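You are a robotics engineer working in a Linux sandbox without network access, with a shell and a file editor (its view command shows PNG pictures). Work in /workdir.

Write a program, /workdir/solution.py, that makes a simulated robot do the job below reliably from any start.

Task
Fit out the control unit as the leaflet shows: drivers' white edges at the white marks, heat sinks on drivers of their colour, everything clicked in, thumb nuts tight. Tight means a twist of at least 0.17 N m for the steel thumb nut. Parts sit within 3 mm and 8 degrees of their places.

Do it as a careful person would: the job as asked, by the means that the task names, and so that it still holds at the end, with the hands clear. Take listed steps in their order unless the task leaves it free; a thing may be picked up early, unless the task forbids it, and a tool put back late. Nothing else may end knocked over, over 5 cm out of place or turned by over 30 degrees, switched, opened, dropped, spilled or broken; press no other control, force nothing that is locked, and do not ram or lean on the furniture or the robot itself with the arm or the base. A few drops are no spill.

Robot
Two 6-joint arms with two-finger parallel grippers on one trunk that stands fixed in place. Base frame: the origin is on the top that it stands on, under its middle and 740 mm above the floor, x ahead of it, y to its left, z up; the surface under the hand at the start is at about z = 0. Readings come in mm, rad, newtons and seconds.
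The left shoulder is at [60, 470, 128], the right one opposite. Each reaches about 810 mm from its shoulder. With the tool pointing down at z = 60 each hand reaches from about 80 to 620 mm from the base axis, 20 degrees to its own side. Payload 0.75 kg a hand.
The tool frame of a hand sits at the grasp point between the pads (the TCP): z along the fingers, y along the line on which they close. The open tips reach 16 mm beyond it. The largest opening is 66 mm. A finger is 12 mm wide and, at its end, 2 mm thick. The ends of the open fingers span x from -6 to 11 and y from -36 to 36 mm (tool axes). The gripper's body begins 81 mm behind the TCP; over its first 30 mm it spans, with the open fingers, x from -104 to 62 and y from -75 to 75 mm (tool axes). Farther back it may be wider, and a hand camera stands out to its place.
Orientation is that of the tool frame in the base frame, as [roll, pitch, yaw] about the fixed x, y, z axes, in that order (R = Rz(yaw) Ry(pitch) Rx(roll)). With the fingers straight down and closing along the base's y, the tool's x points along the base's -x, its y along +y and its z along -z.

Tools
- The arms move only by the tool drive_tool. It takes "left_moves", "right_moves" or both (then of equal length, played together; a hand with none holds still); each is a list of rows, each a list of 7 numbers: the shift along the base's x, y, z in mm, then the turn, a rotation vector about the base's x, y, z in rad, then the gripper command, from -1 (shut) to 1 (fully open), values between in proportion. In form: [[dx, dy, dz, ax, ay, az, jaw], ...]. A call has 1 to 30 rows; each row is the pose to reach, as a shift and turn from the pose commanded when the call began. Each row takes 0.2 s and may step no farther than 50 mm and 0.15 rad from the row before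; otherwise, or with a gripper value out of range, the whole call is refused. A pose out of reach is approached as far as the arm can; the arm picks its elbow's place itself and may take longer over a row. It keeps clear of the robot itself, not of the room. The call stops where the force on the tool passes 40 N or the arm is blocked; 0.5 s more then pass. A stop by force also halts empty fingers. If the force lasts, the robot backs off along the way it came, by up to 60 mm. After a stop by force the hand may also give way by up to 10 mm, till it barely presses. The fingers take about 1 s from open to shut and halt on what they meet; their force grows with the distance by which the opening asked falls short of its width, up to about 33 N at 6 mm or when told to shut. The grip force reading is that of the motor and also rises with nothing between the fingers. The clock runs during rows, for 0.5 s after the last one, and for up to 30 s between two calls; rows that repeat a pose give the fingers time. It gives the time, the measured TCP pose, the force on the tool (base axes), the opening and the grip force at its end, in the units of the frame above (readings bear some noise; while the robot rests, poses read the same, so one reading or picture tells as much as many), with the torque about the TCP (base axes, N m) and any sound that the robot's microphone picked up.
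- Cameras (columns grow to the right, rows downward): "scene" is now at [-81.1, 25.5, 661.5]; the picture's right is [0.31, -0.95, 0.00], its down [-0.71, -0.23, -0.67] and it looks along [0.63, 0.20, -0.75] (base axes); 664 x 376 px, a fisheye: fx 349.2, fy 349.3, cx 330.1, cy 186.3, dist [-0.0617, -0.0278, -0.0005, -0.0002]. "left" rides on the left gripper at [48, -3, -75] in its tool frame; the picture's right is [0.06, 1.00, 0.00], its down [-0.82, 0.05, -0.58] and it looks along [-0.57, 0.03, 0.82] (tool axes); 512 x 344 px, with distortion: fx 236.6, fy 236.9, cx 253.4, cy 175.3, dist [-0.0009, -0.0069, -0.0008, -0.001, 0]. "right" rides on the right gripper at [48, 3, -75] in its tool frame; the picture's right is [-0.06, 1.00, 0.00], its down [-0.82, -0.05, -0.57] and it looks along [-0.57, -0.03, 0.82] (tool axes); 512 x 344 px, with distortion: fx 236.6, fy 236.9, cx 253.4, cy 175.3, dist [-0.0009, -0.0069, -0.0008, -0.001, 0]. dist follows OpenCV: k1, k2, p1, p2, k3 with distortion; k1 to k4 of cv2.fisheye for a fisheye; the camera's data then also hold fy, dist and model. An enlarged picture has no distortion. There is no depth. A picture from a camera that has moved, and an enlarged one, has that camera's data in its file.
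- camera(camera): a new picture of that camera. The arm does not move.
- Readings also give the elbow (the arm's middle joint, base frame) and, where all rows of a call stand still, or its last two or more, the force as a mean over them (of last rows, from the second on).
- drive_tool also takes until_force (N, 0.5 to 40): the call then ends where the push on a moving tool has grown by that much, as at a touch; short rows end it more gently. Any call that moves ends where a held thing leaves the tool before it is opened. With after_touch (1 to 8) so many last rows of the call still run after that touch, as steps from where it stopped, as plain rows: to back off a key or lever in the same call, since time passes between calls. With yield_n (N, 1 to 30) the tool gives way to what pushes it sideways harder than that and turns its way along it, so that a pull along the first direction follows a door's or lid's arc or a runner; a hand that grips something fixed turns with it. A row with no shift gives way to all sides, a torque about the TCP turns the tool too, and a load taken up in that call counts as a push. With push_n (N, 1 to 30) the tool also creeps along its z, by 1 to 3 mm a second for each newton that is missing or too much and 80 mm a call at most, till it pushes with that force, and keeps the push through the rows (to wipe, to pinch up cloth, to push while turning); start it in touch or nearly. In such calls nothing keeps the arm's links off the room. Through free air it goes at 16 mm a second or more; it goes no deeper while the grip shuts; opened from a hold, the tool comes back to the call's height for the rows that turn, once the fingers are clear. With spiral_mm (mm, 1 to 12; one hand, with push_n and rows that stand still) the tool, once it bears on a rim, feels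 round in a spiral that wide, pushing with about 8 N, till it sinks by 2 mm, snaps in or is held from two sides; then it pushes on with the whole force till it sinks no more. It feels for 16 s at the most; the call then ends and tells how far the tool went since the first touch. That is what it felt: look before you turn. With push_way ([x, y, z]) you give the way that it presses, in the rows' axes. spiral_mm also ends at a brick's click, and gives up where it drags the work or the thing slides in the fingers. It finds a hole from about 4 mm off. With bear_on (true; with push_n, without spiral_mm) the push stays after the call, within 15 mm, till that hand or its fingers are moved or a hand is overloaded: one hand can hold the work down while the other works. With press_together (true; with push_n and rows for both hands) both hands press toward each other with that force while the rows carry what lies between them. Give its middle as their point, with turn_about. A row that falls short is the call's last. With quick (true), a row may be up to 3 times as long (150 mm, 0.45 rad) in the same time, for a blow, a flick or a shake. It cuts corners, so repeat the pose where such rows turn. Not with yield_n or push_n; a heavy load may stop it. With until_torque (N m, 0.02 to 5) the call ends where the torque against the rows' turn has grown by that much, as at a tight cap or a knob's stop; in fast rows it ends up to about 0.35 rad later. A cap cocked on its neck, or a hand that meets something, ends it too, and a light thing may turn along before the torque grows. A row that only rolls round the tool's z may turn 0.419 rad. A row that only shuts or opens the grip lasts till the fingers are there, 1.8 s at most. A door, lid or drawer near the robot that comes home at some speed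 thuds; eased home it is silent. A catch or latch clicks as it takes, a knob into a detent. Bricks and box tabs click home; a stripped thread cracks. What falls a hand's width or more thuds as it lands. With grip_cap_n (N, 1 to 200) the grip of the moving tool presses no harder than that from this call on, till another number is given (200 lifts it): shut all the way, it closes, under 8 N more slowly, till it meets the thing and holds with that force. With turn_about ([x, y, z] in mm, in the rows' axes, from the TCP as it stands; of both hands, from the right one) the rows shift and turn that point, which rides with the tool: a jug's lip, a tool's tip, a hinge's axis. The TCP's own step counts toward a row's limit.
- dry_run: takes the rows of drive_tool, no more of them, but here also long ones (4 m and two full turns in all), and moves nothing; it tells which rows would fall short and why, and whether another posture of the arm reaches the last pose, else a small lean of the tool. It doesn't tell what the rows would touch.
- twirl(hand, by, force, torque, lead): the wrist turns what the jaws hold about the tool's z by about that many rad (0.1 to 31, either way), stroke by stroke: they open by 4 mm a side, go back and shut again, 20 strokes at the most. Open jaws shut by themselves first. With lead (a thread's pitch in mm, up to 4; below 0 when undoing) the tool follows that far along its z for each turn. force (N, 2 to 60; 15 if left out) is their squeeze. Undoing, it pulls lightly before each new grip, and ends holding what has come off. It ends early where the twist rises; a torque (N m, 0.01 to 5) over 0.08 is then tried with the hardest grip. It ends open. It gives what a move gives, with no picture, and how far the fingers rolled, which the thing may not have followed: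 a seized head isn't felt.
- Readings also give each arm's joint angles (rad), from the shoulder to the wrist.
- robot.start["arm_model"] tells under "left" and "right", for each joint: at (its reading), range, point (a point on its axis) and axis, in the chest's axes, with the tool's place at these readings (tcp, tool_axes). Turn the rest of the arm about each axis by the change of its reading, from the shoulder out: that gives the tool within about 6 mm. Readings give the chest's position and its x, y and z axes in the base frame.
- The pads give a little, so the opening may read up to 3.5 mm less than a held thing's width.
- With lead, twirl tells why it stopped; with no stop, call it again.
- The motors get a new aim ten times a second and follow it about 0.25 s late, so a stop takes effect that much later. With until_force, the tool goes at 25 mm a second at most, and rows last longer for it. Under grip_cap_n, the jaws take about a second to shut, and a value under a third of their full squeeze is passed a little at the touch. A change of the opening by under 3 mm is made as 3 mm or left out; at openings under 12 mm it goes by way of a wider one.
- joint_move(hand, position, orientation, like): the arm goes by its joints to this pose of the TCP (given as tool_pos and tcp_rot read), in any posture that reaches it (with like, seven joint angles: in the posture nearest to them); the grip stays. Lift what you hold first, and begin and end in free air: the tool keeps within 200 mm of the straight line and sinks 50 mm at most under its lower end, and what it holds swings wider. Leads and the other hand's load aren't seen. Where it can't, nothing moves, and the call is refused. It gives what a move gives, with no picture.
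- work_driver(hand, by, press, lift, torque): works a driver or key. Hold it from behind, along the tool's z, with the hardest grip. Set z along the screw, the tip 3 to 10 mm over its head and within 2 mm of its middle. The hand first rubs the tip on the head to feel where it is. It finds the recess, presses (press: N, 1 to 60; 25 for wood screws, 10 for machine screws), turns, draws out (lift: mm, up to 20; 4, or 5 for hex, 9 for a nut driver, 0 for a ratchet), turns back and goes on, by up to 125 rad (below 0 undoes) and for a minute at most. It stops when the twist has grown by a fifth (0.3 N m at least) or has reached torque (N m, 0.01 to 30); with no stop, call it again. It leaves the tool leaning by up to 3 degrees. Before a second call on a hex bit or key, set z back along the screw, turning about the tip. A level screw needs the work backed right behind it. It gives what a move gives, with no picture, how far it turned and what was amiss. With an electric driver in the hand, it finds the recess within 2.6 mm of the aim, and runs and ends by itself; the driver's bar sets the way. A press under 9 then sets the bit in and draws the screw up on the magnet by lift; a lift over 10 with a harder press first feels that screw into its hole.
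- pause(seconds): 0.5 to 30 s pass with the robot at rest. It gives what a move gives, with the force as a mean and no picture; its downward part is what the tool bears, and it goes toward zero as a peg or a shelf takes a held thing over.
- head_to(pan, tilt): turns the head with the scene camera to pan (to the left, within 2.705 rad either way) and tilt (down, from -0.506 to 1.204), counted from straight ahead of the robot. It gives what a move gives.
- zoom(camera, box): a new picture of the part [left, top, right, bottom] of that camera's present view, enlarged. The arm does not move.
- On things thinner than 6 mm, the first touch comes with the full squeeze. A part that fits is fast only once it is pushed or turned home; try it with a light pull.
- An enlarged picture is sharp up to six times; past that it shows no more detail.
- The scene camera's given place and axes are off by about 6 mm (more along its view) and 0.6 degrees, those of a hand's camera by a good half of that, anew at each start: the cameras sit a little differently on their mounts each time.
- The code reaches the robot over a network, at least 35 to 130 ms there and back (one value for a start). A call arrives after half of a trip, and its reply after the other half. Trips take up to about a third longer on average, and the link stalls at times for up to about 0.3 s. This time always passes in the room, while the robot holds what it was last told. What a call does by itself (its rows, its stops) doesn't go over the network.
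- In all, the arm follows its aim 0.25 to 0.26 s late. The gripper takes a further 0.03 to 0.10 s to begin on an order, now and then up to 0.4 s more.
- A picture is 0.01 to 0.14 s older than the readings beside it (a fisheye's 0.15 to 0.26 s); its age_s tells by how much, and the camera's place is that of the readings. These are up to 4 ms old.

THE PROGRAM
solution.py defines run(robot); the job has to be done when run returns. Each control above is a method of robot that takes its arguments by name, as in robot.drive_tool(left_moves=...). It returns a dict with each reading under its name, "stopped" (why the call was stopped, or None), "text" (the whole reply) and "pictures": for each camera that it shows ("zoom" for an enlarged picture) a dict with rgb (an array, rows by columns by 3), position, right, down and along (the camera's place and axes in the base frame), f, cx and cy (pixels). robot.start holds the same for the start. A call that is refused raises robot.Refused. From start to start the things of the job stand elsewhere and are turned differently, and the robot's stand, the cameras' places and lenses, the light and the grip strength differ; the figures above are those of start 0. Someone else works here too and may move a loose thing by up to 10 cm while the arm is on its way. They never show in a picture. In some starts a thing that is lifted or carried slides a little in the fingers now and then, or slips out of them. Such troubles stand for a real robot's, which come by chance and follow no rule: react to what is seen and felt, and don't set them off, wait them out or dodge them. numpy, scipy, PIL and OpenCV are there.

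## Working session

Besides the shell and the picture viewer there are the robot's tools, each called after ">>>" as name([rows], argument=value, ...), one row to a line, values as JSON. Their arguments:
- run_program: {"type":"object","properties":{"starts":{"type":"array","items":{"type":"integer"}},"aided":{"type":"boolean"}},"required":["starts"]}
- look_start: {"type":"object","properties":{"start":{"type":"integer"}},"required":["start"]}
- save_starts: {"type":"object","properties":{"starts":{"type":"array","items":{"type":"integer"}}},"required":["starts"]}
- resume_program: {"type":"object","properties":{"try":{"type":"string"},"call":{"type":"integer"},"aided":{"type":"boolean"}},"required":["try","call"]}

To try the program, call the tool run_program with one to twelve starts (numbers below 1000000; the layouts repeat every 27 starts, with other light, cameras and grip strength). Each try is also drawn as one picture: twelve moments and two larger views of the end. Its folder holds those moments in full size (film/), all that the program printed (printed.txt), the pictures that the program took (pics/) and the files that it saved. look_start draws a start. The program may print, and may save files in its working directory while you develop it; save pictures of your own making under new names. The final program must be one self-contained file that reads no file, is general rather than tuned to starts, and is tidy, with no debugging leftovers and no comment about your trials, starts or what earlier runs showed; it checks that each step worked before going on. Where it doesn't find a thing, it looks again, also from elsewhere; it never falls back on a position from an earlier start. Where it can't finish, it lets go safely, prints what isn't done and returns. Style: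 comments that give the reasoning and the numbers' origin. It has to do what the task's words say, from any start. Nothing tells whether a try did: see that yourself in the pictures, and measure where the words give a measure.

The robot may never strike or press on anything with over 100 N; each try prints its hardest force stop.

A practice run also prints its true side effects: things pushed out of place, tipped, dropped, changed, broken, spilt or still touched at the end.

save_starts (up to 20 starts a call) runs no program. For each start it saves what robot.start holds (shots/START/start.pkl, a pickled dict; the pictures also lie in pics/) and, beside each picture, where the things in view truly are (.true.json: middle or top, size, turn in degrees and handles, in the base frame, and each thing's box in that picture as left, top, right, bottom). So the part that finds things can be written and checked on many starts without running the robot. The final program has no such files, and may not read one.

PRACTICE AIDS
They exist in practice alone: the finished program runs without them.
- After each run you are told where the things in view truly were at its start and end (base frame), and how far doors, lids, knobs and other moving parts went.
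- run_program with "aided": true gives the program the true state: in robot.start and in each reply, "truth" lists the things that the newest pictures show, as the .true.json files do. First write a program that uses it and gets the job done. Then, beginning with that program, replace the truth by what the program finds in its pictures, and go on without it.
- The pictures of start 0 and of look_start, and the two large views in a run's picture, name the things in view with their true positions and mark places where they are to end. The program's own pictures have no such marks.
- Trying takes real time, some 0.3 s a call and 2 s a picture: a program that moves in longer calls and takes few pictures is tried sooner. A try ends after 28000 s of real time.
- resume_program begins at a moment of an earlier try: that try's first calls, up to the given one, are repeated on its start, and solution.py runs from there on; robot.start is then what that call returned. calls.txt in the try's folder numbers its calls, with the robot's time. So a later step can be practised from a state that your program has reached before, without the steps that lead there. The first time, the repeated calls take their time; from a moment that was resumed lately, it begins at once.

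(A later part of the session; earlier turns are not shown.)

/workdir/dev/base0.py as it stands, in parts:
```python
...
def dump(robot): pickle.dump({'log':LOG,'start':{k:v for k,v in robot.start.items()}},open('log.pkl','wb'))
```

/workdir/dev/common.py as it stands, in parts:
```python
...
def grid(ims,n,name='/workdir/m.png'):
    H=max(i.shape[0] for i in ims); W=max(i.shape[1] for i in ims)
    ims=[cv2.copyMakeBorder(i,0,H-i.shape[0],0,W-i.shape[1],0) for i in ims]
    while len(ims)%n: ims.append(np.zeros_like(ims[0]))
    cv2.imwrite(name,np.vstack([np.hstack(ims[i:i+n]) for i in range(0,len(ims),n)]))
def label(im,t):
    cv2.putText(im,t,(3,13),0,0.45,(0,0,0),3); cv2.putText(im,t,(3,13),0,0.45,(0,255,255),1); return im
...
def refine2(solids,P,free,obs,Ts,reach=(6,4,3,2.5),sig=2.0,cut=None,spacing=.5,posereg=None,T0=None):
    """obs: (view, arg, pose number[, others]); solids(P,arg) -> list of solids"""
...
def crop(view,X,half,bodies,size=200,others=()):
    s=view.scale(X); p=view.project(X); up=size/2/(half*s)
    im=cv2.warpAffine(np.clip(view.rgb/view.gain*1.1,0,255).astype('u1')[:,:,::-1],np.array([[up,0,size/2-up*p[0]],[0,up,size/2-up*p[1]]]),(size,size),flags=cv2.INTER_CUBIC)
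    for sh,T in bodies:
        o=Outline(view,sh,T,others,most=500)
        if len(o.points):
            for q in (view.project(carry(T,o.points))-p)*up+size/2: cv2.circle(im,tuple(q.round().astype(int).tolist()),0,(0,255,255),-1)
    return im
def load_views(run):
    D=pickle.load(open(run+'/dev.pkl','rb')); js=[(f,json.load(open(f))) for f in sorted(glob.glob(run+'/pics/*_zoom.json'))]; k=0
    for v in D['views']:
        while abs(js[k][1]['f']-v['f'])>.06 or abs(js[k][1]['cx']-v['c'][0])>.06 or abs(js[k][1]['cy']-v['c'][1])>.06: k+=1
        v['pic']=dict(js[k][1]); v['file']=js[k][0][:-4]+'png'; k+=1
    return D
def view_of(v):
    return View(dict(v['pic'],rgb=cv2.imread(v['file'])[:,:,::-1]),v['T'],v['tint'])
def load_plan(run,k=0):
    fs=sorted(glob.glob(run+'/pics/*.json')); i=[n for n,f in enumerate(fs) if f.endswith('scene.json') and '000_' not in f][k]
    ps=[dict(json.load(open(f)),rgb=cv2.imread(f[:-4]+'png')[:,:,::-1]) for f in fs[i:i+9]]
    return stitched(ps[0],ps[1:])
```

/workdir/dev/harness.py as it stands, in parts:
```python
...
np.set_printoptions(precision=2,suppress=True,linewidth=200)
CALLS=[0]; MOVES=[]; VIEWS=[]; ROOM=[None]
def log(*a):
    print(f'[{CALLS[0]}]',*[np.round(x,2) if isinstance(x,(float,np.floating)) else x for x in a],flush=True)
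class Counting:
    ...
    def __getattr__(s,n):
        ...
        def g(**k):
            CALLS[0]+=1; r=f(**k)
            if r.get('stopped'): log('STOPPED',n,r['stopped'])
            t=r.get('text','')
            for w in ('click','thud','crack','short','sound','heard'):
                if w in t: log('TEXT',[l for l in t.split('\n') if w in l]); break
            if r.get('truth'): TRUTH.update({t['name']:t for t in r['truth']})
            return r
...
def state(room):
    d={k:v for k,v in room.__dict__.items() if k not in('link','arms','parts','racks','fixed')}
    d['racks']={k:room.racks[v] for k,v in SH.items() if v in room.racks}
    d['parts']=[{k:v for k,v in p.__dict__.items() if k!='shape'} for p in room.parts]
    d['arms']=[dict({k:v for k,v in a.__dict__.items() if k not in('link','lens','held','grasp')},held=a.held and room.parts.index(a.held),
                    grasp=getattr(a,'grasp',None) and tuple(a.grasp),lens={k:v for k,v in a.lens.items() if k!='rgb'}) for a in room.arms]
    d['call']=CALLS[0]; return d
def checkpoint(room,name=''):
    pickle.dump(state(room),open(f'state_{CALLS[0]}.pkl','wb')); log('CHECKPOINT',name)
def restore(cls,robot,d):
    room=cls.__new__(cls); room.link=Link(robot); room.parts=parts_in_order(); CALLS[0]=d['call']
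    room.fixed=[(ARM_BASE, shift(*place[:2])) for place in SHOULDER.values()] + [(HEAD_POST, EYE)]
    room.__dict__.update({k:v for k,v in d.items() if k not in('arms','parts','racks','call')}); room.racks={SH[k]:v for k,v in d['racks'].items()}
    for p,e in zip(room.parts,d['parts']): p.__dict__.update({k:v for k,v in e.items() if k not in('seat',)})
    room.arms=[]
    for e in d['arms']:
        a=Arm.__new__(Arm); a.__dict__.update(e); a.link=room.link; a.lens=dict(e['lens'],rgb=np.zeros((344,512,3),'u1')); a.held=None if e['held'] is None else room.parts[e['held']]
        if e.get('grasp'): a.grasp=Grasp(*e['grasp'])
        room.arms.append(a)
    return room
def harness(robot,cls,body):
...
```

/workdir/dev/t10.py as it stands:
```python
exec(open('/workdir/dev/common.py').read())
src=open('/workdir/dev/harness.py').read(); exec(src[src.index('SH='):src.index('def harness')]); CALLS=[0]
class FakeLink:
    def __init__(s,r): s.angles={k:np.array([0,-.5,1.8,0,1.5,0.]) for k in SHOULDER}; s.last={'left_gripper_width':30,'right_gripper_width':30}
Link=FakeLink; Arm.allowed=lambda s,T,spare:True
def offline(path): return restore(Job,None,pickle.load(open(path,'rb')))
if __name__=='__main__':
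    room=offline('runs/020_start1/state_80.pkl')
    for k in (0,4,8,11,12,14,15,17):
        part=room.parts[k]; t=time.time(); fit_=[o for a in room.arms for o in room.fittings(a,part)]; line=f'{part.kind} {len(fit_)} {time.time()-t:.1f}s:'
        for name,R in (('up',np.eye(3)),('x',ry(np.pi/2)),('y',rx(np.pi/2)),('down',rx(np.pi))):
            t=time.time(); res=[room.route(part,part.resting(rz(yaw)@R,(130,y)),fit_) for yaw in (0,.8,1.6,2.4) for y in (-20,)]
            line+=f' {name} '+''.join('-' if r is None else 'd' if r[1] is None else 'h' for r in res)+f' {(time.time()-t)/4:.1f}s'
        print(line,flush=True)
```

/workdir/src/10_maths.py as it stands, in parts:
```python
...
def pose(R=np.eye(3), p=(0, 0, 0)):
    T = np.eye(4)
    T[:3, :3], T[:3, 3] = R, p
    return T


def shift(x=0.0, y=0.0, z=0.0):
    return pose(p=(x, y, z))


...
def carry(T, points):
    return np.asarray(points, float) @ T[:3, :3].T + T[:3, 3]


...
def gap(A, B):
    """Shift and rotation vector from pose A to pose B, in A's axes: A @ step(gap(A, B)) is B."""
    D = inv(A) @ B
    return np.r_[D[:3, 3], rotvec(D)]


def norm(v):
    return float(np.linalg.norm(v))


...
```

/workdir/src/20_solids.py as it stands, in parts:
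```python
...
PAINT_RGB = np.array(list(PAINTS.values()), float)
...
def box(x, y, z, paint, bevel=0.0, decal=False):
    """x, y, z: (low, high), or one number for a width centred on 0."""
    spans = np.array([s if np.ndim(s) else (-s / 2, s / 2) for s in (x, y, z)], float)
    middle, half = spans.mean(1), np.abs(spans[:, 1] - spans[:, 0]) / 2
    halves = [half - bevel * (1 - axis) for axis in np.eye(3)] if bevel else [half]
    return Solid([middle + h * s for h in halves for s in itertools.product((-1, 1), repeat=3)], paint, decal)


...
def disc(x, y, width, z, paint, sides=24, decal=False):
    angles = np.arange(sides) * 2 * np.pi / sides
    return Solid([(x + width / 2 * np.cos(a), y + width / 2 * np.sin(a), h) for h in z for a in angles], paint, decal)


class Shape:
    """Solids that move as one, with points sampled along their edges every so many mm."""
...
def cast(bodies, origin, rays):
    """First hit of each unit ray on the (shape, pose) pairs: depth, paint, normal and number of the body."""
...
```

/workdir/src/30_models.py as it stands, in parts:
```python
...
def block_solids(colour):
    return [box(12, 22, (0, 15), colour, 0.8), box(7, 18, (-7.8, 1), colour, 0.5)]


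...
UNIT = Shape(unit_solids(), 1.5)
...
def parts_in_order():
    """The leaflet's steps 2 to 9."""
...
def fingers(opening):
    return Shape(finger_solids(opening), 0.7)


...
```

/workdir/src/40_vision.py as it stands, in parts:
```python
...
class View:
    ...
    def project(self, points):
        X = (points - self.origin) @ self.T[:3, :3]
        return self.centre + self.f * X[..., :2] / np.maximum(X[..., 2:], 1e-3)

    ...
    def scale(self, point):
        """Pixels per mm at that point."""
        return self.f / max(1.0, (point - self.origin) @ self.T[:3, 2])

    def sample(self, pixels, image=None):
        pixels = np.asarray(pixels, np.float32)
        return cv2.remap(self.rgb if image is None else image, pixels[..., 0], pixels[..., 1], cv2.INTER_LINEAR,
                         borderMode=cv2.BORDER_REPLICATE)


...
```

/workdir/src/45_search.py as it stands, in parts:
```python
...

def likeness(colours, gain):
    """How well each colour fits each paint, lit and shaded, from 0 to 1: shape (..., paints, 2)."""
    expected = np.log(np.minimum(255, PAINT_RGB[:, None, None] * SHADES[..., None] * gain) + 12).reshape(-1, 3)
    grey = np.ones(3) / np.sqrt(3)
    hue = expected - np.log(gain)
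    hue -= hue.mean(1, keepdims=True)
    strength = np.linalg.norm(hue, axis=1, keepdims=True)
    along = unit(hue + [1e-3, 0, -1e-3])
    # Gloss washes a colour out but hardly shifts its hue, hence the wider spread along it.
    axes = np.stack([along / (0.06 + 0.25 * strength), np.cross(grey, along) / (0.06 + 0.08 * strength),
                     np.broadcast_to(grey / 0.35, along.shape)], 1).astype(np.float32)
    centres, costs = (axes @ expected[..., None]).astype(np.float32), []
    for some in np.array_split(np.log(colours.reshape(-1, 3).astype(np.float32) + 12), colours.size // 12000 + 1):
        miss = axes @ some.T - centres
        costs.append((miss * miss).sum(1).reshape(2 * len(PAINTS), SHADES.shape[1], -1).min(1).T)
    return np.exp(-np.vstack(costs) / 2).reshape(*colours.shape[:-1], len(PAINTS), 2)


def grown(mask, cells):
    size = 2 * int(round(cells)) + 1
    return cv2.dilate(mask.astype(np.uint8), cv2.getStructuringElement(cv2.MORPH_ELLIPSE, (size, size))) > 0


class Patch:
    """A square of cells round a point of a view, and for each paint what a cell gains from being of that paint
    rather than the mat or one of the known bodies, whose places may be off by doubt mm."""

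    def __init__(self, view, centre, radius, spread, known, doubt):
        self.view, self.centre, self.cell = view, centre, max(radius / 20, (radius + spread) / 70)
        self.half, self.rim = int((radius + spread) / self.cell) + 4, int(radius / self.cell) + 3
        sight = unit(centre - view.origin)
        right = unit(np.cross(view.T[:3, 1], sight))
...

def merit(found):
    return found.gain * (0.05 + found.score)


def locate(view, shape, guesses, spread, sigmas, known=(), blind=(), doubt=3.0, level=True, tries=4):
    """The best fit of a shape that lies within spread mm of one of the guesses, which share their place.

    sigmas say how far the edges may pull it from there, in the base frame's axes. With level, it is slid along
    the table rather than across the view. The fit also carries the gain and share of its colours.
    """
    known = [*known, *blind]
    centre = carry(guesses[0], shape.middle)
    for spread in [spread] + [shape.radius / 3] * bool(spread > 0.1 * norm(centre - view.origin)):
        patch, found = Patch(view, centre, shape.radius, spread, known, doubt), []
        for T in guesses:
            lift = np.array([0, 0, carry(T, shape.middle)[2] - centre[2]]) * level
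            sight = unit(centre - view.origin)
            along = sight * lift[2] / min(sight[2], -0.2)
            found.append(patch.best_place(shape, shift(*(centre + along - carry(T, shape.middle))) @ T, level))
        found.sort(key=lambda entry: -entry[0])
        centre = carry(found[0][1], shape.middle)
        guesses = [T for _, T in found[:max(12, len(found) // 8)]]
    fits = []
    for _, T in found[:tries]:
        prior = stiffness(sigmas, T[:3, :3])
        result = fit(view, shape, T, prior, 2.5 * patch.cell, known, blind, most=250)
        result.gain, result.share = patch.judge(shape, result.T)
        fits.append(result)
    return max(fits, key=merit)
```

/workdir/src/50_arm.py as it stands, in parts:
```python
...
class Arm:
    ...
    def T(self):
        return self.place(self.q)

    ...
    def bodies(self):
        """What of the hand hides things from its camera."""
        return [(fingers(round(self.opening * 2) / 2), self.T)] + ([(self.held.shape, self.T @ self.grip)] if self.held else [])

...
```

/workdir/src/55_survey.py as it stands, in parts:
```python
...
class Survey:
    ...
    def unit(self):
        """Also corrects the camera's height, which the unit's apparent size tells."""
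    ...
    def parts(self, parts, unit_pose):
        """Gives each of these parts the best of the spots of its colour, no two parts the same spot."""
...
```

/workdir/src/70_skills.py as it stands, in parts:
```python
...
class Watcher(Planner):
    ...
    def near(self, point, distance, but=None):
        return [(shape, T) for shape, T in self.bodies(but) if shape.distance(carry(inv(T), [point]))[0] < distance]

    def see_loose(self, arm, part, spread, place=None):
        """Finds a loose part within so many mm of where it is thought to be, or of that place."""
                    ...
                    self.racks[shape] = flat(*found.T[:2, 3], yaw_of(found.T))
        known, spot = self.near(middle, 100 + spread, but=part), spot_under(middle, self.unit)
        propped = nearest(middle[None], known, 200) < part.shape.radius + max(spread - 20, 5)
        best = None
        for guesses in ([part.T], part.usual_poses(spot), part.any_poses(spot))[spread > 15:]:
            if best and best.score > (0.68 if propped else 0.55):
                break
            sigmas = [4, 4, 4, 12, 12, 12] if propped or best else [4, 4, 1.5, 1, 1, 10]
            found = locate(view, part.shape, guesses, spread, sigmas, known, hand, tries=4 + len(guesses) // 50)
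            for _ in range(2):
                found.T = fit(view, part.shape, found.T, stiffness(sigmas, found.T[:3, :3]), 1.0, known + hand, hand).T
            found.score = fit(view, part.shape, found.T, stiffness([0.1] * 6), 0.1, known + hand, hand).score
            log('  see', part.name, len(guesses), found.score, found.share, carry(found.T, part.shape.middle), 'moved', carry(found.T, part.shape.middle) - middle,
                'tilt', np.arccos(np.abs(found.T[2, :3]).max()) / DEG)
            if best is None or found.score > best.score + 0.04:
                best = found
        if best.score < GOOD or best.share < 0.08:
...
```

```bash
cd /workdir && cat > lg.sh <<'E'
#!/bin/bash
# lg.sh run from to [regex]
awk -v a=$2 -v b=$3 '{n=substr($1,2)+0; if ($1 !~ /^\[/ || (n>=a && n<=b)) print}' runs/$1*/printed.txt | grep -E "${4:-.}" | grep -vE "rested|travel|settle" | sed -E 's/ +/ /g; s/\[ /[/g; s/ \]/]/g' | cut -c1-${W:-170}
E
chmod +x lg.sh; ./lg.sh 025 272 400 '^\[' | head -70; ls runs/025_start1/*.pkl
```

```text
[273] TEXT ["right hand would fall short: row 9 (row 9: the arm would meet the robot's body; short by 21.0 mm and 0.0 rad; no clear posture reaches the last pose from her
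[274] TEXT ["right hand would fall short: row 9 (row 9: the arm would meet the robot's body; short by 21.0 mm and 0.0 rad; no clear posture reaches the last pose from her
[275] TEXT ["right hand would fall short: row 9 (row 9: the arm would meet the robot's body; short by 8.0 mm and 0.0 rad; no clear posture reaches the last pose from here
[276] TEXT ["right hand would fall short: row 9 (row 9: the arm would meet the robot's body; short by 8.0 mm and 0.0 rad; no clear posture reaches the last pose from here
[278] TEXT ["right hand would fall short: row 9 (row 9: the arm would meet the robot's body; short by 17.0 mm and 0.0 rad; no clear posture reaches the last pose from her
[279] TEXT ["right hand would fall short: row 9 (row 9: the arm would meet the robot's body; short by 26.0 mm and 0.0 rad; no clear posture reaches the last pose from her
[280] TEXT ["right hand would fall short: row 9 (row 9: the arm would meet the robot's body; short by 26.0 mm and 0.0 rad; no clear posture reaches the last pose from her
[281] TEXT ["right hand would fall short: row 9 (row 9: the arm would meet the robot's body; short by 13.0 mm and 0.0 rad; no clear posture reaches the last pose from her
[282] TEXT ["right hand would fall short: row 9 (row 9: the arm would meet the robot's body; short by 13.0 mm and 0.0 rad; no clear posture reaches the last pose from her
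[284] TEXT ["right hand would fall short: row 9 (row 9: the arm would meet the robot's body; short by 15.0 mm and 0.0 rad; no clear posture reaches the last pose from her
[286] TEXT ["right hand would fall short: row 9 (row 9: the arm would meet the robot's body; short by 13.0 mm and 0.0 rad; no clear posture reaches the last pose from her
[288] TEXT ["right hand would fall short: row 9 (row 9: the arm would meet the robot's body; short by 16.0 mm and 0.0 rad; no clear posture reaches the last pose from her
[289] TEXT ["right hand would fall short: row 9 (row 9: the arm would meet the robot's body; short by 21.0 mm and 0.0 rad; no clear posture reaches the last pose from her
[290] TEXT ["right hand would fall short: row 9 (row 9: the arm would meet the robot's body; short by 21.0 mm and 0.0 rad; no clear posture reaches the last pose from her
[291] TEXT ["right hand would fall short: row 9 (row 9: the arm would meet the robot's body; short by 8.0 mm and 0.0 rad; no clear posture reaches the last pose from here
[292] TEXT ["right hand would fall short: row 9 (row 9: the arm would meet the robot's body; short by 8.0 mm and 0.0 rad; no clear posture reaches the last pose from here
[294] TEXT ["right hand would fall short: row 9 (row 9: the arm would meet the robot's body; short by 17.0 mm and 0.0 rad; no clear posture reaches the last pose from her
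[295] TEXT ["right hand would fall short: row 9 (row 9: the arm would meet the robot's body; short by 26.0 mm and 0.0 rad; no clear posture reaches the last pose from her
[296] TEXT ["right hand would fall short: row 9 (row 9: the arm would meet the robot's body; short by 16.0 mm and 0.0 rad; no clear posture reaches the last pose from her
[297] TEXT ["right hand would fall short: row 9 (row 9: the arm would meet the robot's body; short by 18.0 mm and 0.0 rad; no clear posture reaches the last pose from her
[298] TEXT ["right hand would fall short: row 9 (row 9: the arm would meet the robot's body; short by 18.0 mm and 0.0 rad; no clear posture reaches the last pose from her
[299] TEXT ["right hand would fall short: row 9 (row 9: the arm would meet the robot's body; short by 26.0 mm and 0.0 rad; no clear posture reaches the last pose from her
[300] TEXT ["right hand would fall short: row 9 (row 9: the arm would meet the robot's body; short by 26.0 mm and 0.0 rad; no clear posture reaches the last pose from her
[302] TEXT ["right hand would fall short: row 9 (row 9: the arm would meet the robot's body; short by 17.0 mm and 0.0 rad; no clear posture reaches the last pose from her
[303] TEXT ["right hand would fall short: row 9 (row 9: the arm would meet the robot's body; short by 13.0 mm and 0.0 rad; no clear posture reaches the last pose from her
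[304] TEXT ["right hand would fall short: row 9 (row 9: the arm would meet the robot's body; short by 13.0 mm and 0.0 rad; no clear posture reaches the last pose from her
[306] TEXT ["right hand would fall short: row 9 (row 9: the arm would meet the robot's body; short by 5.0 mm and 0.0 rad; no clear posture reaches the last pose from here
[308] TEXT ["right hand would fall short: row 9 (row 9: the arm would meet the robot's body; short by 15.0 mm and 0.0 rad; no clear posture reaches the last pose from her
[311] TEXT ["right hand would fall short: row 9 (row 9: the arm would meet the robot's body; short by 27.0 mm and 0.0 rad; no clear posture reaches the last pose from her
[313] TEXT ["right hand would fall short: row 9 (row 9: the arm would meet the robot's body; short by 13.0 mm and 0.0 rad; no clear posture reaches the last pose from her
[316] TEXT ["right hand would fall short: row 9 (row 9: the arm would meet the robot's body; short by 18.0 mm and 0.0 rad; no clear posture reaches the last pose from her
[318] TEXT ["right hand would fall short: row 9 (row 9: the arm would meet the robot's body; short by 16.0 mm and 0.0 rad; no clear posture reaches the last pose from her
[322] TEXT ["right hand would fall short: row 9 (row 9: the arm would meet the robot's body; short by 5.0 mm and 0.0 rad; no clear posture reaches the last pose from here
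[325] TEXT ["right hand would fall short: row 9 (row 9: the arm would meet the robot's body; short by 3.0 mm and 0.0 rad; no clear posture reaches the last pose from here
[326] TEXT ["right hand would fall short: row 9 (row 9: the arm would meet the robot's body; short by 3.0 mm and 0.0 rad; no clear posture reaches the last pose from here
[331] TEXT ["right hand would fall short: row 9 (row 9: the arm would meet the robot's body; short by 11.0 mm and 0.0 rad; no clear posture reaches the last pose from her
[334] TEXT ["right hand would fall short: row 9 (row 9: the arm would meet the robot's body; short by 5.0 mm and 0.0 rad; no clear posture reaches the last pose from here
[335] TEXT ["right hand would fall short: row 9 (row 9: the arm would meet the robot's body; short by 5.0 mm and 0.0 rad; no clear posture reaches the last pose from here
[338] TEXT ["right hand would fall short: row 9 (row 9: the arm would meet the robot's body; short by 23.0 mm and 0.0 rad; no clear posture reaches the last pose from her
[339] TEXT ["right hand would fall short: row 9 (row 9: the arm would meet the robot's body; short by 23.0 mm and 0.0 rad; no clear posture reaches the last pose from her
[341] TEXT ["right hand would fall short: row 9 (row 9: the arm would meet the robot's body; short by 14.0 mm and 0.0 rad; no clear posture reaches the last pose from her
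[343] TEXT ["right hand would fall short: row 9 (row 9: the arm would meet the robot's body; short by 6.0 mm and 0.0 rad; no clear posture reaches the last pose from here
[346] TEXT ["right hand would fall short: row 9 (row 9: the arm would meet the robot's body; short by 3.0 mm and 0.0 rad; no clear posture reaches the last pose from here
[347] TEXT ["right hand would fall short: row 9 (row 9: the arm would meet the robot's body; short by 17.0 mm and 0.0 rad; no clear posture reaches the last pose from her
[347] PLAN green block 2 right 2 42.88 44.14 right 42.88 49.49
[352] see green block 24 0.68 0.42 [121.7 -355.25 6.53] moved [-0.14 -1.3 -1.46] tilt 0.63
[354] TEXT ["right hand would fall short: row 9 (row 9: the arm would meet the robot's body; short by 17.0 mm and 0.0 rad; no clear posture reaches the last pose from her
[355] TEXT ["right hand would fall short: row 9 (row 9: the arm would meet the robot's body; short by 21.0 mm and 0.0 rad; no clear posture reaches the last pose from her
[356] TEXT ["right hand would fall short: row 9 (row 9: the arm would meet the robot's body; short by 21.0 mm and 0.0 rad; no clear posture reaches the last pose from her
[357] TEXT ["right hand would fall short: row 9 (row 9: the arm would meet the robot's body; short by 18.0 mm and 0.0 rad; no clear posture reaches the last pose from her
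[358] TEXT ["right hand would fall short: row 9 (row 9: the arm would meet the robot's body; short by 18.0 mm and 0.0 rad; no clear posture reaches the last pose from her
[359] TEXT ["right hand would fall short: row 9 (row 9: the arm would meet the robot's body; short by 33.0 mm and 0.0 rad; no clear posture reaches the last pose from her
[360] TEXT ["right hand would fall short: row 9 (row 9: the arm would meet the robot's body; short by 33.0 mm and 0.0 rad; no clear posture reaches the last pose from her
[361] TEXT ["right hand would fall short: row 9 (row 9: the arm would meet the robot's body; short by 23.0 mm and 0.0 rad; no clear posture reaches the last pose from her
[362] TEXT ["right hand would fall short: row 9 (row 9: the arm would meet the robot's body; short by 23.0 mm and 0.0 rad; no clear posture reaches the last pose from her
[363] TEXT ["right hand would fall short: row 9 (row 9: the arm would meet the robot's body; short by 20.0 mm and 0.0 rad; no clear posture reaches the last pose from her
[364] TEXT ["right hand would fall short: row 9 (row 9: the arm would meet the robot's body; short by 20.0 mm and 0.0 rad; no clear posture reaches the last pose from her
[365] TEXT ["right hand would fall short: row 9 (row 9: the arm would meet the robot's body; short by 17.0 mm and 0.0 rad; no clear posture reaches the last pose from her
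[366] TEXT ["right hand would fall short: row 9 (row 9: the arm would meet the robot's body; short by 17.0 mm and 0.0 rad; no clear posture reaches the last pose from her
[367] TEXT ["right hand would fall short: row 9 (row 9: the arm would meet the robot's body; short by 15.0 mm and 0.0 rad; no clear posture reaches the last pose from her
[368] TEXT ["right hand would fall short: row 9 (row 9: the arm would meet the robot's body; short by 15.0 mm and 0.0 rad; no clear posture reaches the last pose from her
[369] TEXT ["right hand would fall short: row 9 (row 9: the arm would meet the robot's body; short by 21.0 mm and 0.0 rad; no clear posture reaches the last pose from her
[370] TEXT ["right hand would fall short: row 9 (row 9: the arm would meet the robot's body; short by 21.0 mm and 0.0 rad; no clear posture reaches the last pose from her
[371] TEXT ["right hand would fall short: row 9 (row 9: the arm would meet the robot's body; short by 18.0 mm and 0.0 rad; no clear posture reaches the last pose from her
[372] TEXT ["right hand would fall short: row 9 (row 9: the arm would meet the robot's body; short by 18.0 mm and 0.0 rad; no clear posture reaches the last pose from her
[373] TEXT ["right hand would fall short: row 9 (row 9: the arm would meet the robot's body; short by 37.0 mm and 0.0 rad; no clear posture reaches the last pose from her
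[374] TEXT ["right hand would fall short: row 9 (row 9: the arm would meet the robot's body; short by 15.0 mm and 0.0 rad; no clear posture reaches the last pose from her
[375] TEXT ["right hand would fall short: row 9 (row 9: the arm would meet the robot's body; short by 15.0 mm and 0.0 rad; no clear posture reaches the last pose from her
[376] TEXT ["right hand would fall short: row 9 (row 9: the arm would meet the robot's body; short by 33.0 mm and 0.0 rad; no clear posture reaches the last pose from her
[377] TEXT ["right hand would fall short: row 9 (row 9: the arm would meet the robot's body; short by 33.0 mm and 0.0 rad; no clear posture reaches the last pose from her
runs/025_start1/dev.pkl
runs/025_start1/state_503.pkl
```

```bash
cd /workdir && python3 - <<'E'
p='dev/harness.py'; s=open(p).read()
s=s.replace("            t=r.get('text','')\n","            t=r.get('text','') if n!='dry_run' else ''\n            if CALLS[0]-LAST[0]>LIMIT[0]: raise SystemError('dev limit')\n")
s=s.replace("CALLS=[0];","LAST=[0]; LIMIT=[450]; CALLS=[0];")
s=s.replace("    pickle.dump(state(room),open(f'state_","    LAST[0]=CALLS[0]; pickle.dump(state(room),open(f'state_").replace("CALLS[0]=d['call']","LAST[0]=CALLS[0]=d['call']")
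s=s.replace("""            for w in ('click','thud','crack','short','sound','heard'):
                if w in t: log('TEXT',[l for l in t.split('\\n') if w in l]); break""","""            if r.get('heard'): log('HEARD',r['heard'])
            if 'short' in t: log('TEXT',[l[-110:] for l in t.split('\\n') if 'short' in l])""")
s=s.replace("log('STOPPED',n,r['stopped'])","log('STOPPED',n,r['stopped'][:130])")
open(p,'w').write(s)
E
sed -i 's/rested|travel|settle/rested|travel|settle|would fall short/' lg.sh; W=140 ./lg.sh 025 347 530 '^\[' | grep -v -E "see green| press" | head -64
```

```text
[347] PLAN green block 2 right 2 42.88 44.14 right 42.88 49.49
[416] PLAN green block 2 right 2 42.88 50.13 right 42.88 48.97
[430] at part [-0.93 -0.04 -0.51 0.73 1.21 -0.09] [-1.1, 1.6, 4.2]
[431] shut 21.8 33.0 [-0.54 0.62 0.66 0.72 1.44 -0.2]
[433] held green block 0.78 373 [0.37 -0.59 -0.83 0.65 -0.62 0.15] opening 21.8
[433] ASIDE green block [141.5 -0.83 6.]
[436] held green block 0.74 374 [-0.02 -0.82 -0.77 -0.3 -0.8 -0.28] opening 21.8
[440] PLAN green block 3 right 1 21.92 22.86 left 0.0 0.04
[453] at part [0.13 0.13 0.08 0.06 -0.17 -0.19] [-0.6, 1.8, 3.4]
[454] shut 20.7 32.8 [-0.29 0.23 0.28 -0.06 -0.19 -0.19]
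[456] held green block 0.7 339 [0.42 0.12 -0.85 0.13 -0.29 -0.14] opening 20.7
[460] held green block 0.65 337 [0.29 -0.62 -0.41 -0.3 0.31 -0.25] opening 20.7
[465] giver 0.41 534 [-1.15 0.74 -1.23 0.09 -0.06 0.11]
[465] given 0.67 296 [0.92 -0.29 -0.73 -0.01 0.5 0.34]
[468] giver 0.36 367 [0.85 -0.09 0.14 0. -0.13 0.14]
[468] given 0.62 321 [0.83 0.09 0.06 1.71 0.62 0.13]
[472] at part [-1.48 1.17 -0.22 -0.37 1.7 0.23] [-4.5, 6.3, -0.2]
[473] shut 10.9 32.7 [-1.34 1.19 -0.12 -0.36 1.74 0.3]
[477] held green block 0.5 311 [-0.08 0.58 -0.1 -0.28 -1.25 -0.04] opening 10.9
[477] held again 0.51 311 [-0.03 0.57 -0.19 -0.32 -1.74 -0.04]
[482] unit 0.66 618 [-0.36 -0.12 -0.17 -0.08 -0.01 0.14] z -0.09
[482] held green block 0.47 281 [0.95 0.04 -0.77 -0.03 -2.01 -0.42] opening 10.9
[482] held again 0.49 290 [2.51 0.05 -1.17 -0.11 -6.78 -0.56]
[482] miss [0.37 1.3 7.69 -0.18 0.27 -0.17]
[485] unit 0.68 595 [0.17 0.26 -0.16 0.03 0.03 -0.06] z -0.25
[485] held green block 0.49 281 [0.94 -0.01 -0.77 -0.24 -2.23 -0.24] opening 10.9
[485] held again 0.58 307 [-0.27 -0.13 1.58 -0.23 -5.31 -0.18]
[485] miss [-0.26 -1.86 -2.55 -1.19 0.08 0.19]
[488] unit 0.69 597 [-0.06 -0.27 -0.02 0. 0. 0.03] z -0.27
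[488] held green block 0.49 280 [0.87 -0.02 -0.64 -0.03 -2.23 0.] opening 10.9
[488] held again 0.63 317 [-0.41 -0.16 1.85 -0.32 -5.28 -0.14]
[488] miss [-0.75 0.34 -3.2 -0.72 0.34 0.16]
[491] unit 0.68 601 [-0.02 0.26 0.01 -0.01 0.01 -0.] z -0.26
[491] held green block 0.45 282 [0.74 -0.08 -0.32 -0.19 -2.46 -0.04] opening 10.9
[491] held again 0.59 298 [-0.11 -0.13 1.35 0.04 -4.37 -0.04]
[491] miss [-0.24 -0.14 -3.25 -1.04 0.05 0.14]
[491] height [-0.24 -0.14 7.55 -1.04 0.05 0.14] [-0.8, 1.8, 0.9]
[492] height [0.37 -0.59 7.25 -1.3 -0.07 -0.4] [-1.8, 2.7, 1.6]
[495] height [0.34 -0.5 2.44 -1.48 -0.09 -0.14] [0.9, -1.5, 9.1]
[498] TEXT ['heard: snap']
[499] height [0.79 -1.33 1.53 -1.69 -0.17 -0.31] [-1.3, 0.4, -3.9]
[501] sounds ['snap']
[502] unit 0.69 462 [0.58 -0.95 0.12 0.06 -0.07 -0.2] z -0.14
[502] seated green block 0.67 405 [0.03 -0.05 0.44 0.21 0.32 -0.01]
[503] CHECKPOINT green block
[508] see white relay 24 0.0 -0.46 [344.64 -382.97 7.] moved [-0.86 6.53 -1.] tilt 0.0
[508] see white relay 300 0.11 -0.33 [338.62 -391.2 14.61] moved [-6.88 -1.7 6.61] tilt 6.73
[512] rack 0.82 746 [-2.22 -3.12 3.8 -0. 0. 0.]
[512] see white relay 24 0.11 -0.02 [203.27 -305.56 4.41] moved [-21.16 -82.99 -3.59] tilt 4.91
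[512] see white relay 300 0.21 0.0 [216.52 -269.87 16.58] moved [-7.91 -47.3 8.58] tilt 18.64
[516] rack 0.78 555 [-0. -0.11 -2.16 -0. 0. 0.]
[516] see white relay 24 0.23 -0.06 [209.06 -302.37 4.27] moved [-8.79 -0.07 -3.73] tilt 13.69
[516] see white relay 300 0.26 0.0 [215.53 -314.57 14.58] moved [-2.32 -12.27 6.58] tilt 26.67
[520] rack 0.84 505 [0.67 -0.37 -2.88 -0. -0. -0.]
[520] see white relay 24 0.09 -0.04 [208.39 -225.56 6.74] moved [-22.62 -82.72 -1.26] tilt 4.59
[520] see white relay 300 0.04 -0.01 [222.4 -217.92 14.16] moved [-8.61 -75.08 6.16] tilt 3.71
[525] rack 0.85 657 [-0.86 0.95 -1.16 0. 0. -0.]
[525] see white relay 24 0.24 -0.07 [182.77 234.05 3.04] moved [-33.66 -80.47 -4.96] tilt 17.51
[525] see white relay 300 0.0 0.0 [184.58 233.13 17.69] moved [-31.84 -81.4 9.69] tilt 21.45
[529] rack 0.83 420 [0.81 0.88 -3.43 -0. 0. 0.]
[529] see white relay 24 0.11 -0.06 [217.7 316.7 7.03] moved [1.43 -77.83 -0.97] tilt 1.35
[529] see white relay 300 0.12 -0.01 [217.78 354.29 15.17] moved [1.51 -40.23 7.17] tilt 3.47
```

```bash
cd /workdir && cat > dev/t11.py <<'E'
exec(open('/workdir/dev/common.py').read())
run=sys.argv[1]; D=load_views(run); ims=[]
for v in D['views']:
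    if v['call'] in list(map(int,sys.argv[2:])):
        view=view_of(v); ims.append(label(np.ascontiguousarray(cv2.imread(v['file'])),str(v['call'])))
grid(ims,2)
E
rm -f m.png; python3 dev/t11.py runs/025_start1 512 516 488 502
```

```text
Traceback (most recent call last):
  File "/workdir/dev/t11.py", line 2, in <module>
    run=sys.argv[1]; D=load_views(run); ims=[]
                       ~~~~~~~~~~^^^^^
  File "<string>", line 116, in load_views
IndexError: list index out of range
```

View /workdir/m.png

```text
The path /workdir/m.png does not exist. Please provide a valid path.
```

```bash
cd /workdir && ls runs/025_start1/pics | wc -l; ls runs/025_start1/pics | head -4;  ls runs/025_start1/pics | tail -3; python3 - <<'E'
import pickle,json,glob
D=pickle.load(open('/workdir/runs/025_start1/dev.pkl','rb')); print(len(D['views']),[(v['call'],round(v['f'],1)) for v in D['views'][:30]])
print([(f[-13:-10],round(json.load(open(f))['f'],1)) for f in sorted(glob.glob('/workdir/runs/025_start1/pics/*_zoom.json'))[:30]])
E
du -sh runs; df -h /workdir | tail -1
```

```text
830
1004_zoom.json
1004_zoom.png
1009_zoom.json
1009_zoom.png
993_zoom.png
999_zoom.json
999_zoom.png
388 [(352, 484.4), (420, 473.2), (426, 675.4), (433, 523.4), (436, 527.2), (444, 456.6), (448, 672.6), (456, 495.9), (460, 500.9), (465, 827.3), (468, 712.2), (477, 505.8), (482, 476.1), (485, 438.7), (488, 433.0), (491, 431.6), (502, 726.2), (508, 548.6), (512, 436.9), (516, 438.1), (520, 447.6), (525, 393.5), (529, 408.2), (533, 430.9), (537, 418.3), (541, 417.4), (545, 412.1), (550, 394.6), (555, 389.4), (559, 400.9)]
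[('004', 416.9), ('009', 396.6), ('014', 392.2), ('019', 379.7), ('024', 372.6), ('029', 375.7), ('035', 407.5), ('043', 551.2), ('047', 442.1), ('051', 439.1), ('055', 444.6), ('060', 397.8), ('064', 409.3), ('068', 435.1), ('072', 428.6), ('076', 417.2), ('080', 419.0), ('086', 393.8), ('091', 393.6), ('095', 402.7), ('101', 401.8), ('106', 383.1), ('111', 382.9), ('116', 395.4), ('120', 390.4), ('126', 383.9), ('131', 400.9), ('136', 404.1), ('141', 368.8), ('146', 381.3)]
775M	runs
/dev/vda        252G  2.2G   79G   3% /
```

```bash
cd /workdir && python3 - <<'E'
p='dev/common.py'; s=open(p).read()
s=s.replace("sorted(glob.glob(run+'/pics/*_zoom.json'))","sorted(glob.glob(run+'/pics/*_zoom.json'),key=picno)").replace("sorted(glob.glob(run+'/pics/*.json'))","sorted(glob.glob(run+'/pics/*.json'),key=picno)")
s=s.replace("def load_views(run):","def picno(f): return int(f.split('/')[-1].split('_')[0])\ndef load_views(run):")
s=s.replace("'000_' not in f","picno(f)>0")
open(p,'w').write(s)
E
rm -f m.png; python3 dev/t11.py runs/025_start1 512 516 488 502
```

```text
(no output)
```

View /workdir/m.png

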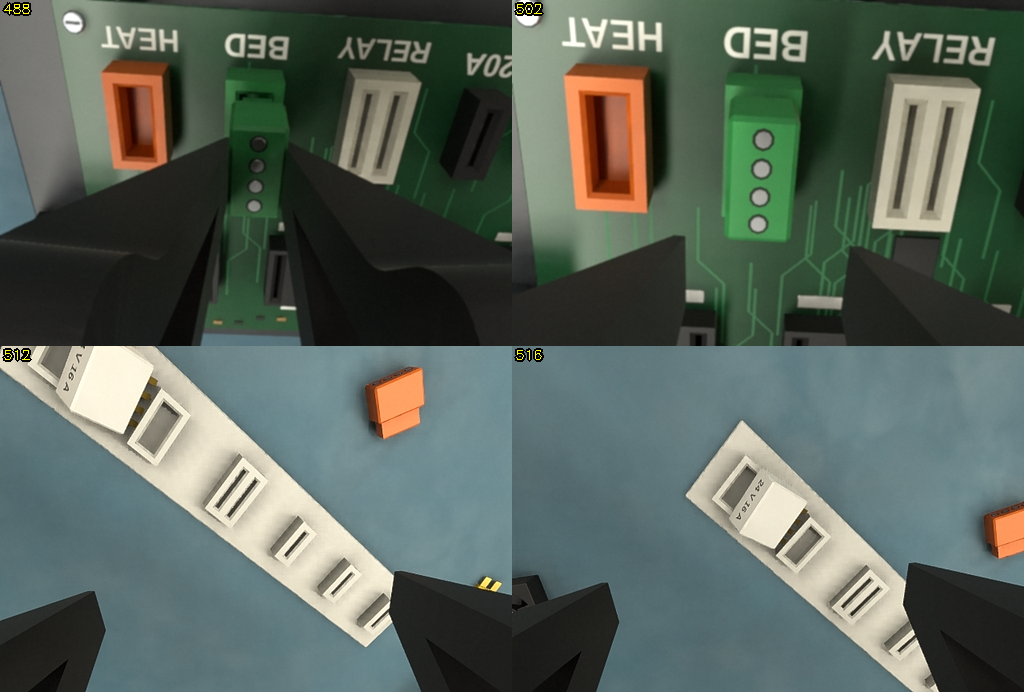

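```bash
cd /workdir && cat > dev/geo_blk.py <<'E'
exec(open('/workdir/dev/common.py').read())
D=load_views('runs/025_start1'); parts=parts_in_order(); p=parts[12]
def solids(P,arg):
    return [box(P['w'], P['d'], (0, P['h']), 'green', P['b']), box(7, 18, (-7.8, 1), 'green', 0.5)]+[disc(0,(k-1.5)*P['s'],P['r'],(14,P['h']+P['t']),'white',12,decal=True) for k in range(4)]
obs=[];Ts=[]
for v in D['views']:
    if v['call'] in (502,):
        obs.append((view_of(v),0,len(Ts),[(UNIT,v['unit'])])); Ts.append(v['unit']@p.seat)
P=dict(w=12,d=22,h=15,b=.8,s=5,r=3,t=.05)
P,Ts=refine2(solids,P,['s','r'],obs,Ts,reach=(8,6,4,3,2.5),posereg=[np.array([.1,.1,10,1e4,1e4,10])])
print(gap(v['unit']@p.seat,Ts[0]))
sh=Shape(solids(P,0),.5); view=obs[0][0]; view.rgb=255*(view.rgb/255)**.8
X=carry(Ts[0],sh.middle); grid([crop(view,X,18,[],420),crop(view,X,18,[(sh,Ts[0])],420,obs[0][3])],2)
E
rm -f m.png; python3 dev/geo_blk.py
```

```text
rms 0.167 inl 0.67 s=5.00(2.00) r=3.00(2.00)
[ 0.25  -0.032  0.496  0.     0.003 -0.003]
```

View /workdir/m.png

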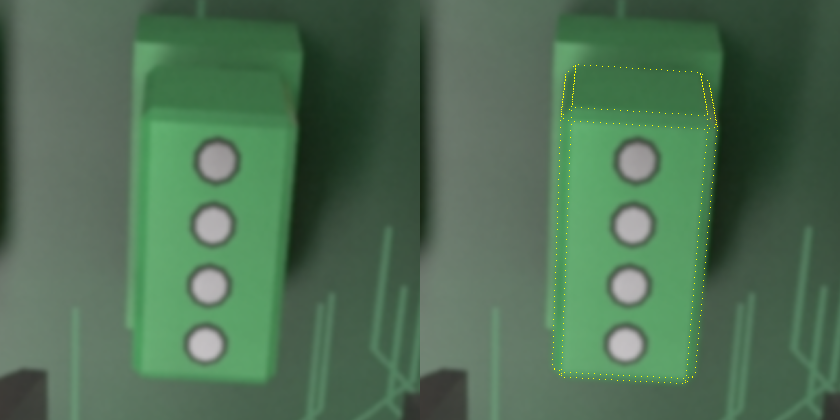

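```bash
cd /workdir && sed -i "s/'white',12,decal/'white',8,decal/" dev/geo_blk.py && python3 dev/geo_blk.py && python3 - <<'E'
p='/workdir/src/45_search.py'; s=open(p).read()
a=s.index("class Patch:")
s=s[:a]+'''def ridges(image, least):
    """How clearly an image of log colours shows an edge, from 0 to 1, for each of 6 directions."""
    gx, gy = (cv2.Sobel(image.astype(np.float32), cv2.CV_32F, *order, scale=0.25) for order in ((1, 0), (0, 1)))
    size, angle = np.sqrt((gx * gx + gy * gy).mean(2)), np.arctan2(2 * (gx * gy).sum(2), (gx * gx - gy * gy).sum(2))
    return [np.clip(size / least - 0.4, 0, 1) * np.maximum(np.cos(angle - k * np.pi / 3), 0) ** 2 for k in range(6)]


def drawing(paint, normal, body):
    """An image in which all faces differ."""
    return np.dstack([np.log(PAINT_RGB[paint]), normal, 0.5 * (body >= 0)])


class Patch:
    """A square of cells round a point of a view, and for each paint what a cell gains from being of that paint
    rather than the mat or one of the known bodies, whose places may be off by doubt mm.

    Colours don't tell white on white or green on green. With edges, those that no known body has gain too.
    """

    def __init__(self, view, centre, radius, spread, known, doubt, edges):
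        self.view, self.centre, self.cell = view, centre, max(radius / 20, (radius + spread) / 70)
        self.half, self.rim = int((radius + spread) / self.cell) + 4, int(radius / self.cell) + 3
        sight = unit(centre - view.origin)
        right = unit(np.cross(view.T[:3, 1], sight))
        k = np.arange(-self.half, self.half + 1) * self.cell
        self.points = centre + k[None, :, None] * right + k[:, None, None] * np.cross(sight, right)
        self.rays = unit(self.points - view.origin)
        at = view.project(self.points)
        blur = 0.35 * self.cell * view.scale(centre)
        colours = np.mean([view.sample(at + blur * np.array(corner)) for corner in itertools.product((-1, 0, 1), repeat=2)], 0)
        like = likeness(colours, view.gain)
        depth, paint, normal, body = (a.reshape(len(k), len(k), *a.shape[1:]) for a in cast(known, view.origin, self.rays.reshape(-1, 3)))
        ground = like[..., 0, :].max(2)
        for p in np.unique(paint[body >= 0]):
            ground = np.maximum(ground, like[..., p, :].max(2) * grown((paint == p) & (body >= 0), doubt / self.cell))
        self.open = view.inside(at) & ~grown(depth < norm(centre - view.origin) - radius, 1)
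        self.gain = (like - ground[..., None, None]) * self.open[..., None, None]
        self.edges = []
        if edges:
            for seen, expected in zip(ridges(np.log(colours + 10), 0.08), ridges(drawing(paint, normal, body), 0.05)):
                new = seen * self.open * np.where(grown(expected > 0.3, 1), 0.25, 1)
                self.edges.append(cv2.GaussianBlur(cv2.dilate(new, np.ones((3, 3))), (0, 0), 1) - 0.12)

    def stencil(self, shape, T, window):
        """Weights on the gains: the shape's faces and edges, and against them its main paint in a band outside it."""
        rays = self.rays[window]
        _, paint, normal, body = (a.reshape(*rays.shape[:2], *a.shape[1:]) for a in cast([(shape, T)], self.view.origin, rays.reshape(-1, 3)))
        face = np.where(body < 0, -1, 2 * paint + (normal[..., 2] < 0.55))
        gain, inside = self.gain.reshape(*self.open.shape, -1), face >= 0
        beyond = -np.clip(self.gain[..., shape.solids[0].paint, :].max(2), 0, 1)
        layers = [(gain[..., f], face == f) for f in np.unique(face[inside])] + [(beyond, grown(inside, 3) & ~grown(inside, 0.6))]
        if self.edges:
            layers += [(seen, EDGE_WORTH / self.cell * drawn) for seen, drawn in zip(self.edges, ridges(drawing(paint, normal, body), 0.15))]
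        return layers, inside

    def best_place(self, shape, T, level):
        """Slides the shape, which T has at the patch's centre, to where it gains most: gain (mm2) and pose."""
        window = (slice(self.half - self.rim, self.half + self.rim + 1),) * 2
        total = sum(cv2.matchTemplate(np.ascontiguousarray(gain, np.float32), mask.astype(np.float32), cv2.TM_CCORR)
                    for gain, mask in self.stencil(shape, T, window)[0])
        row, column = np.unravel_index(total.argmax(), total.shape)
        way = self.points[row + self.rim, column + self.rim] - self.view.origin
        way = way * ((self.centre - self.view.origin)[2] / way[2] if level else 1)
        return total.max() * self.cell ** 2, shift(*(self.view.origin + way - self.centre)) @ T

    def judge(self, shape, T):
        """The gain (mm2) of the shape at T, and its share of the shape's visible area."""
        layers, inside = self.stencil(shape, T, (slice(None),) * 2)
        total = sum((gain * mask).sum() for gain, mask in layers)
        return total * self.cell ** 2, total / max((inside & self.open).sum(), 0.3 * inside.sum(), 1)


'''+s[s.index("def merit(found):"):]
s=s.replace("doubt=3.0, level=True, tries=4):","doubt=3.0, level=True, tries=4, edges=False):").replace("spread, known, doubt), []","spread, known, doubt, edges), []")
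s=s.replace("\n\n\ndef likeness","\nEDGE_WORTH = 0.6        # mm2 of the right colour that each cell along a right edge is worth, per mm of its length\n\n\ndef likeness")
open(p,'w').write(s)
p='/workdir/src/70_skills.py'; s=open(p).read()
s=s.replace("tries=4 + len(guesses) // 50)","tries=4 + len(guesses) // 30, edges=propped)")
open(p,'w').write(s)
E
cat > dev/t12.py <<'E'
# t12 run state partidx call spread [x y z]: see_loose offline on a recorded view
exec(open('/workdir/dev/t10.py').read().split("if __name__")[0])
run=sys.argv[1]; D=load_views(run); room=offline(sys.argv[2]); part=room.parts[int(sys.argv[3])]; ims=[]
for call in map(int,sys.argv[4].split(',')):
    v=[v for v in D['views'] if v['call']==call][-1]; view=view_of(v); arm=room.arms[v['side']=='right']
    arm.look=lambda *a:view; arm.bodies=lambda:[(fingers(round(v['opening']*2)/2),v['tool'])]
    place=np.array(list(map(float,sys.argv[6:9]))); part.T=None; t=time.time()
    ok=room.see_loose(arm,part,float(sys.argv[5]),place); print(ok,round(time.time()-t,1),'s')
    if ok: ims.append(crop(view,carry(part.T,part.shape.middle),part.shape.radius*1.6,[(part.shape,part.T)],300,room.near(place,100,part)+arm.bodies()))
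if ims: grid(ims,len(ims))
E
python3 dev/t12.py runs/025_start1 runs/025_start1/state_503.pkl 11 512,516 60 218 -302 8
```

```text
rms 0.143 inl 0.74 s=4.98(0.03) r=2.98(0.05)
[ 0.25  -0.05   0.519 -0.001  0.003 -0.003]Traceback (most recent call last):
  File "/workdir/dev/t12.py", line 3, in <module>
    run=sys.argv[1]; D=load_views(run); room=offline(sys.argv[2]); part=room.parts[int(sys.argv[3])]; ims=[]
                                             ~~~~~~~^^^^^^^^^^^^^
  File "<string>", line 6, in offline
  File "<string>", line 12, in restore
NameError: name 'LAST' is not defined
```

```bash
cd /workdir && sed -i 's/; CALLS=\[0\]$/; CALLS=[0]; LAST=[0]/' dev/t10.py && python3 - <<'E'
p='/workdir/src/30_models.py'; s=open(p).read()
s=s.replace("box(7, 18, (-7.8, 1), colour, 0.5)]","box(7, 18, (-7.8, 1), colour, 0.5)] + [\n        disc(0, y, 3, (14, 15.05), 'white', 8, decal=True) for y in (-7.5, -2.5, 2.5, 7.5)]")
open(p,'w').write(s)
E
rm -f m.png; python3 dev/t12.py runs/025_start1 runs/025_start1/state_503.pkl 11 512,516 60 218 -302 8
```

```text
  rack 0.82 746 [-2.222 -3.122  3.802 -0.     0.003  0.   ]
  see white relay 24 0.42 0.17 [ 214.609 -302.453    4.523] moved [-3.391 -0.453 -3.477] tilt 9.98
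  see white relay 300 0.6 0.21 [ 212.783 -303.572   16.113] moved [-5.217 -1.572  8.113] tilt 33.75
True 1.9 s
  rack 0.78 555 [-0.003 -0.111 -2.162 -0.001  0.003  0.001]
  see white relay 24 0.39 0.2 [ 212.786 -303.444   15.044] moved [-5.214 -1.444  7.044] tilt 16.07
  see white relay 300 0.58 0.24 [ 212.691 -303.407   13.861] moved [-5.309 -1.407  5.861] tilt 28.6
True 1.7 s
```

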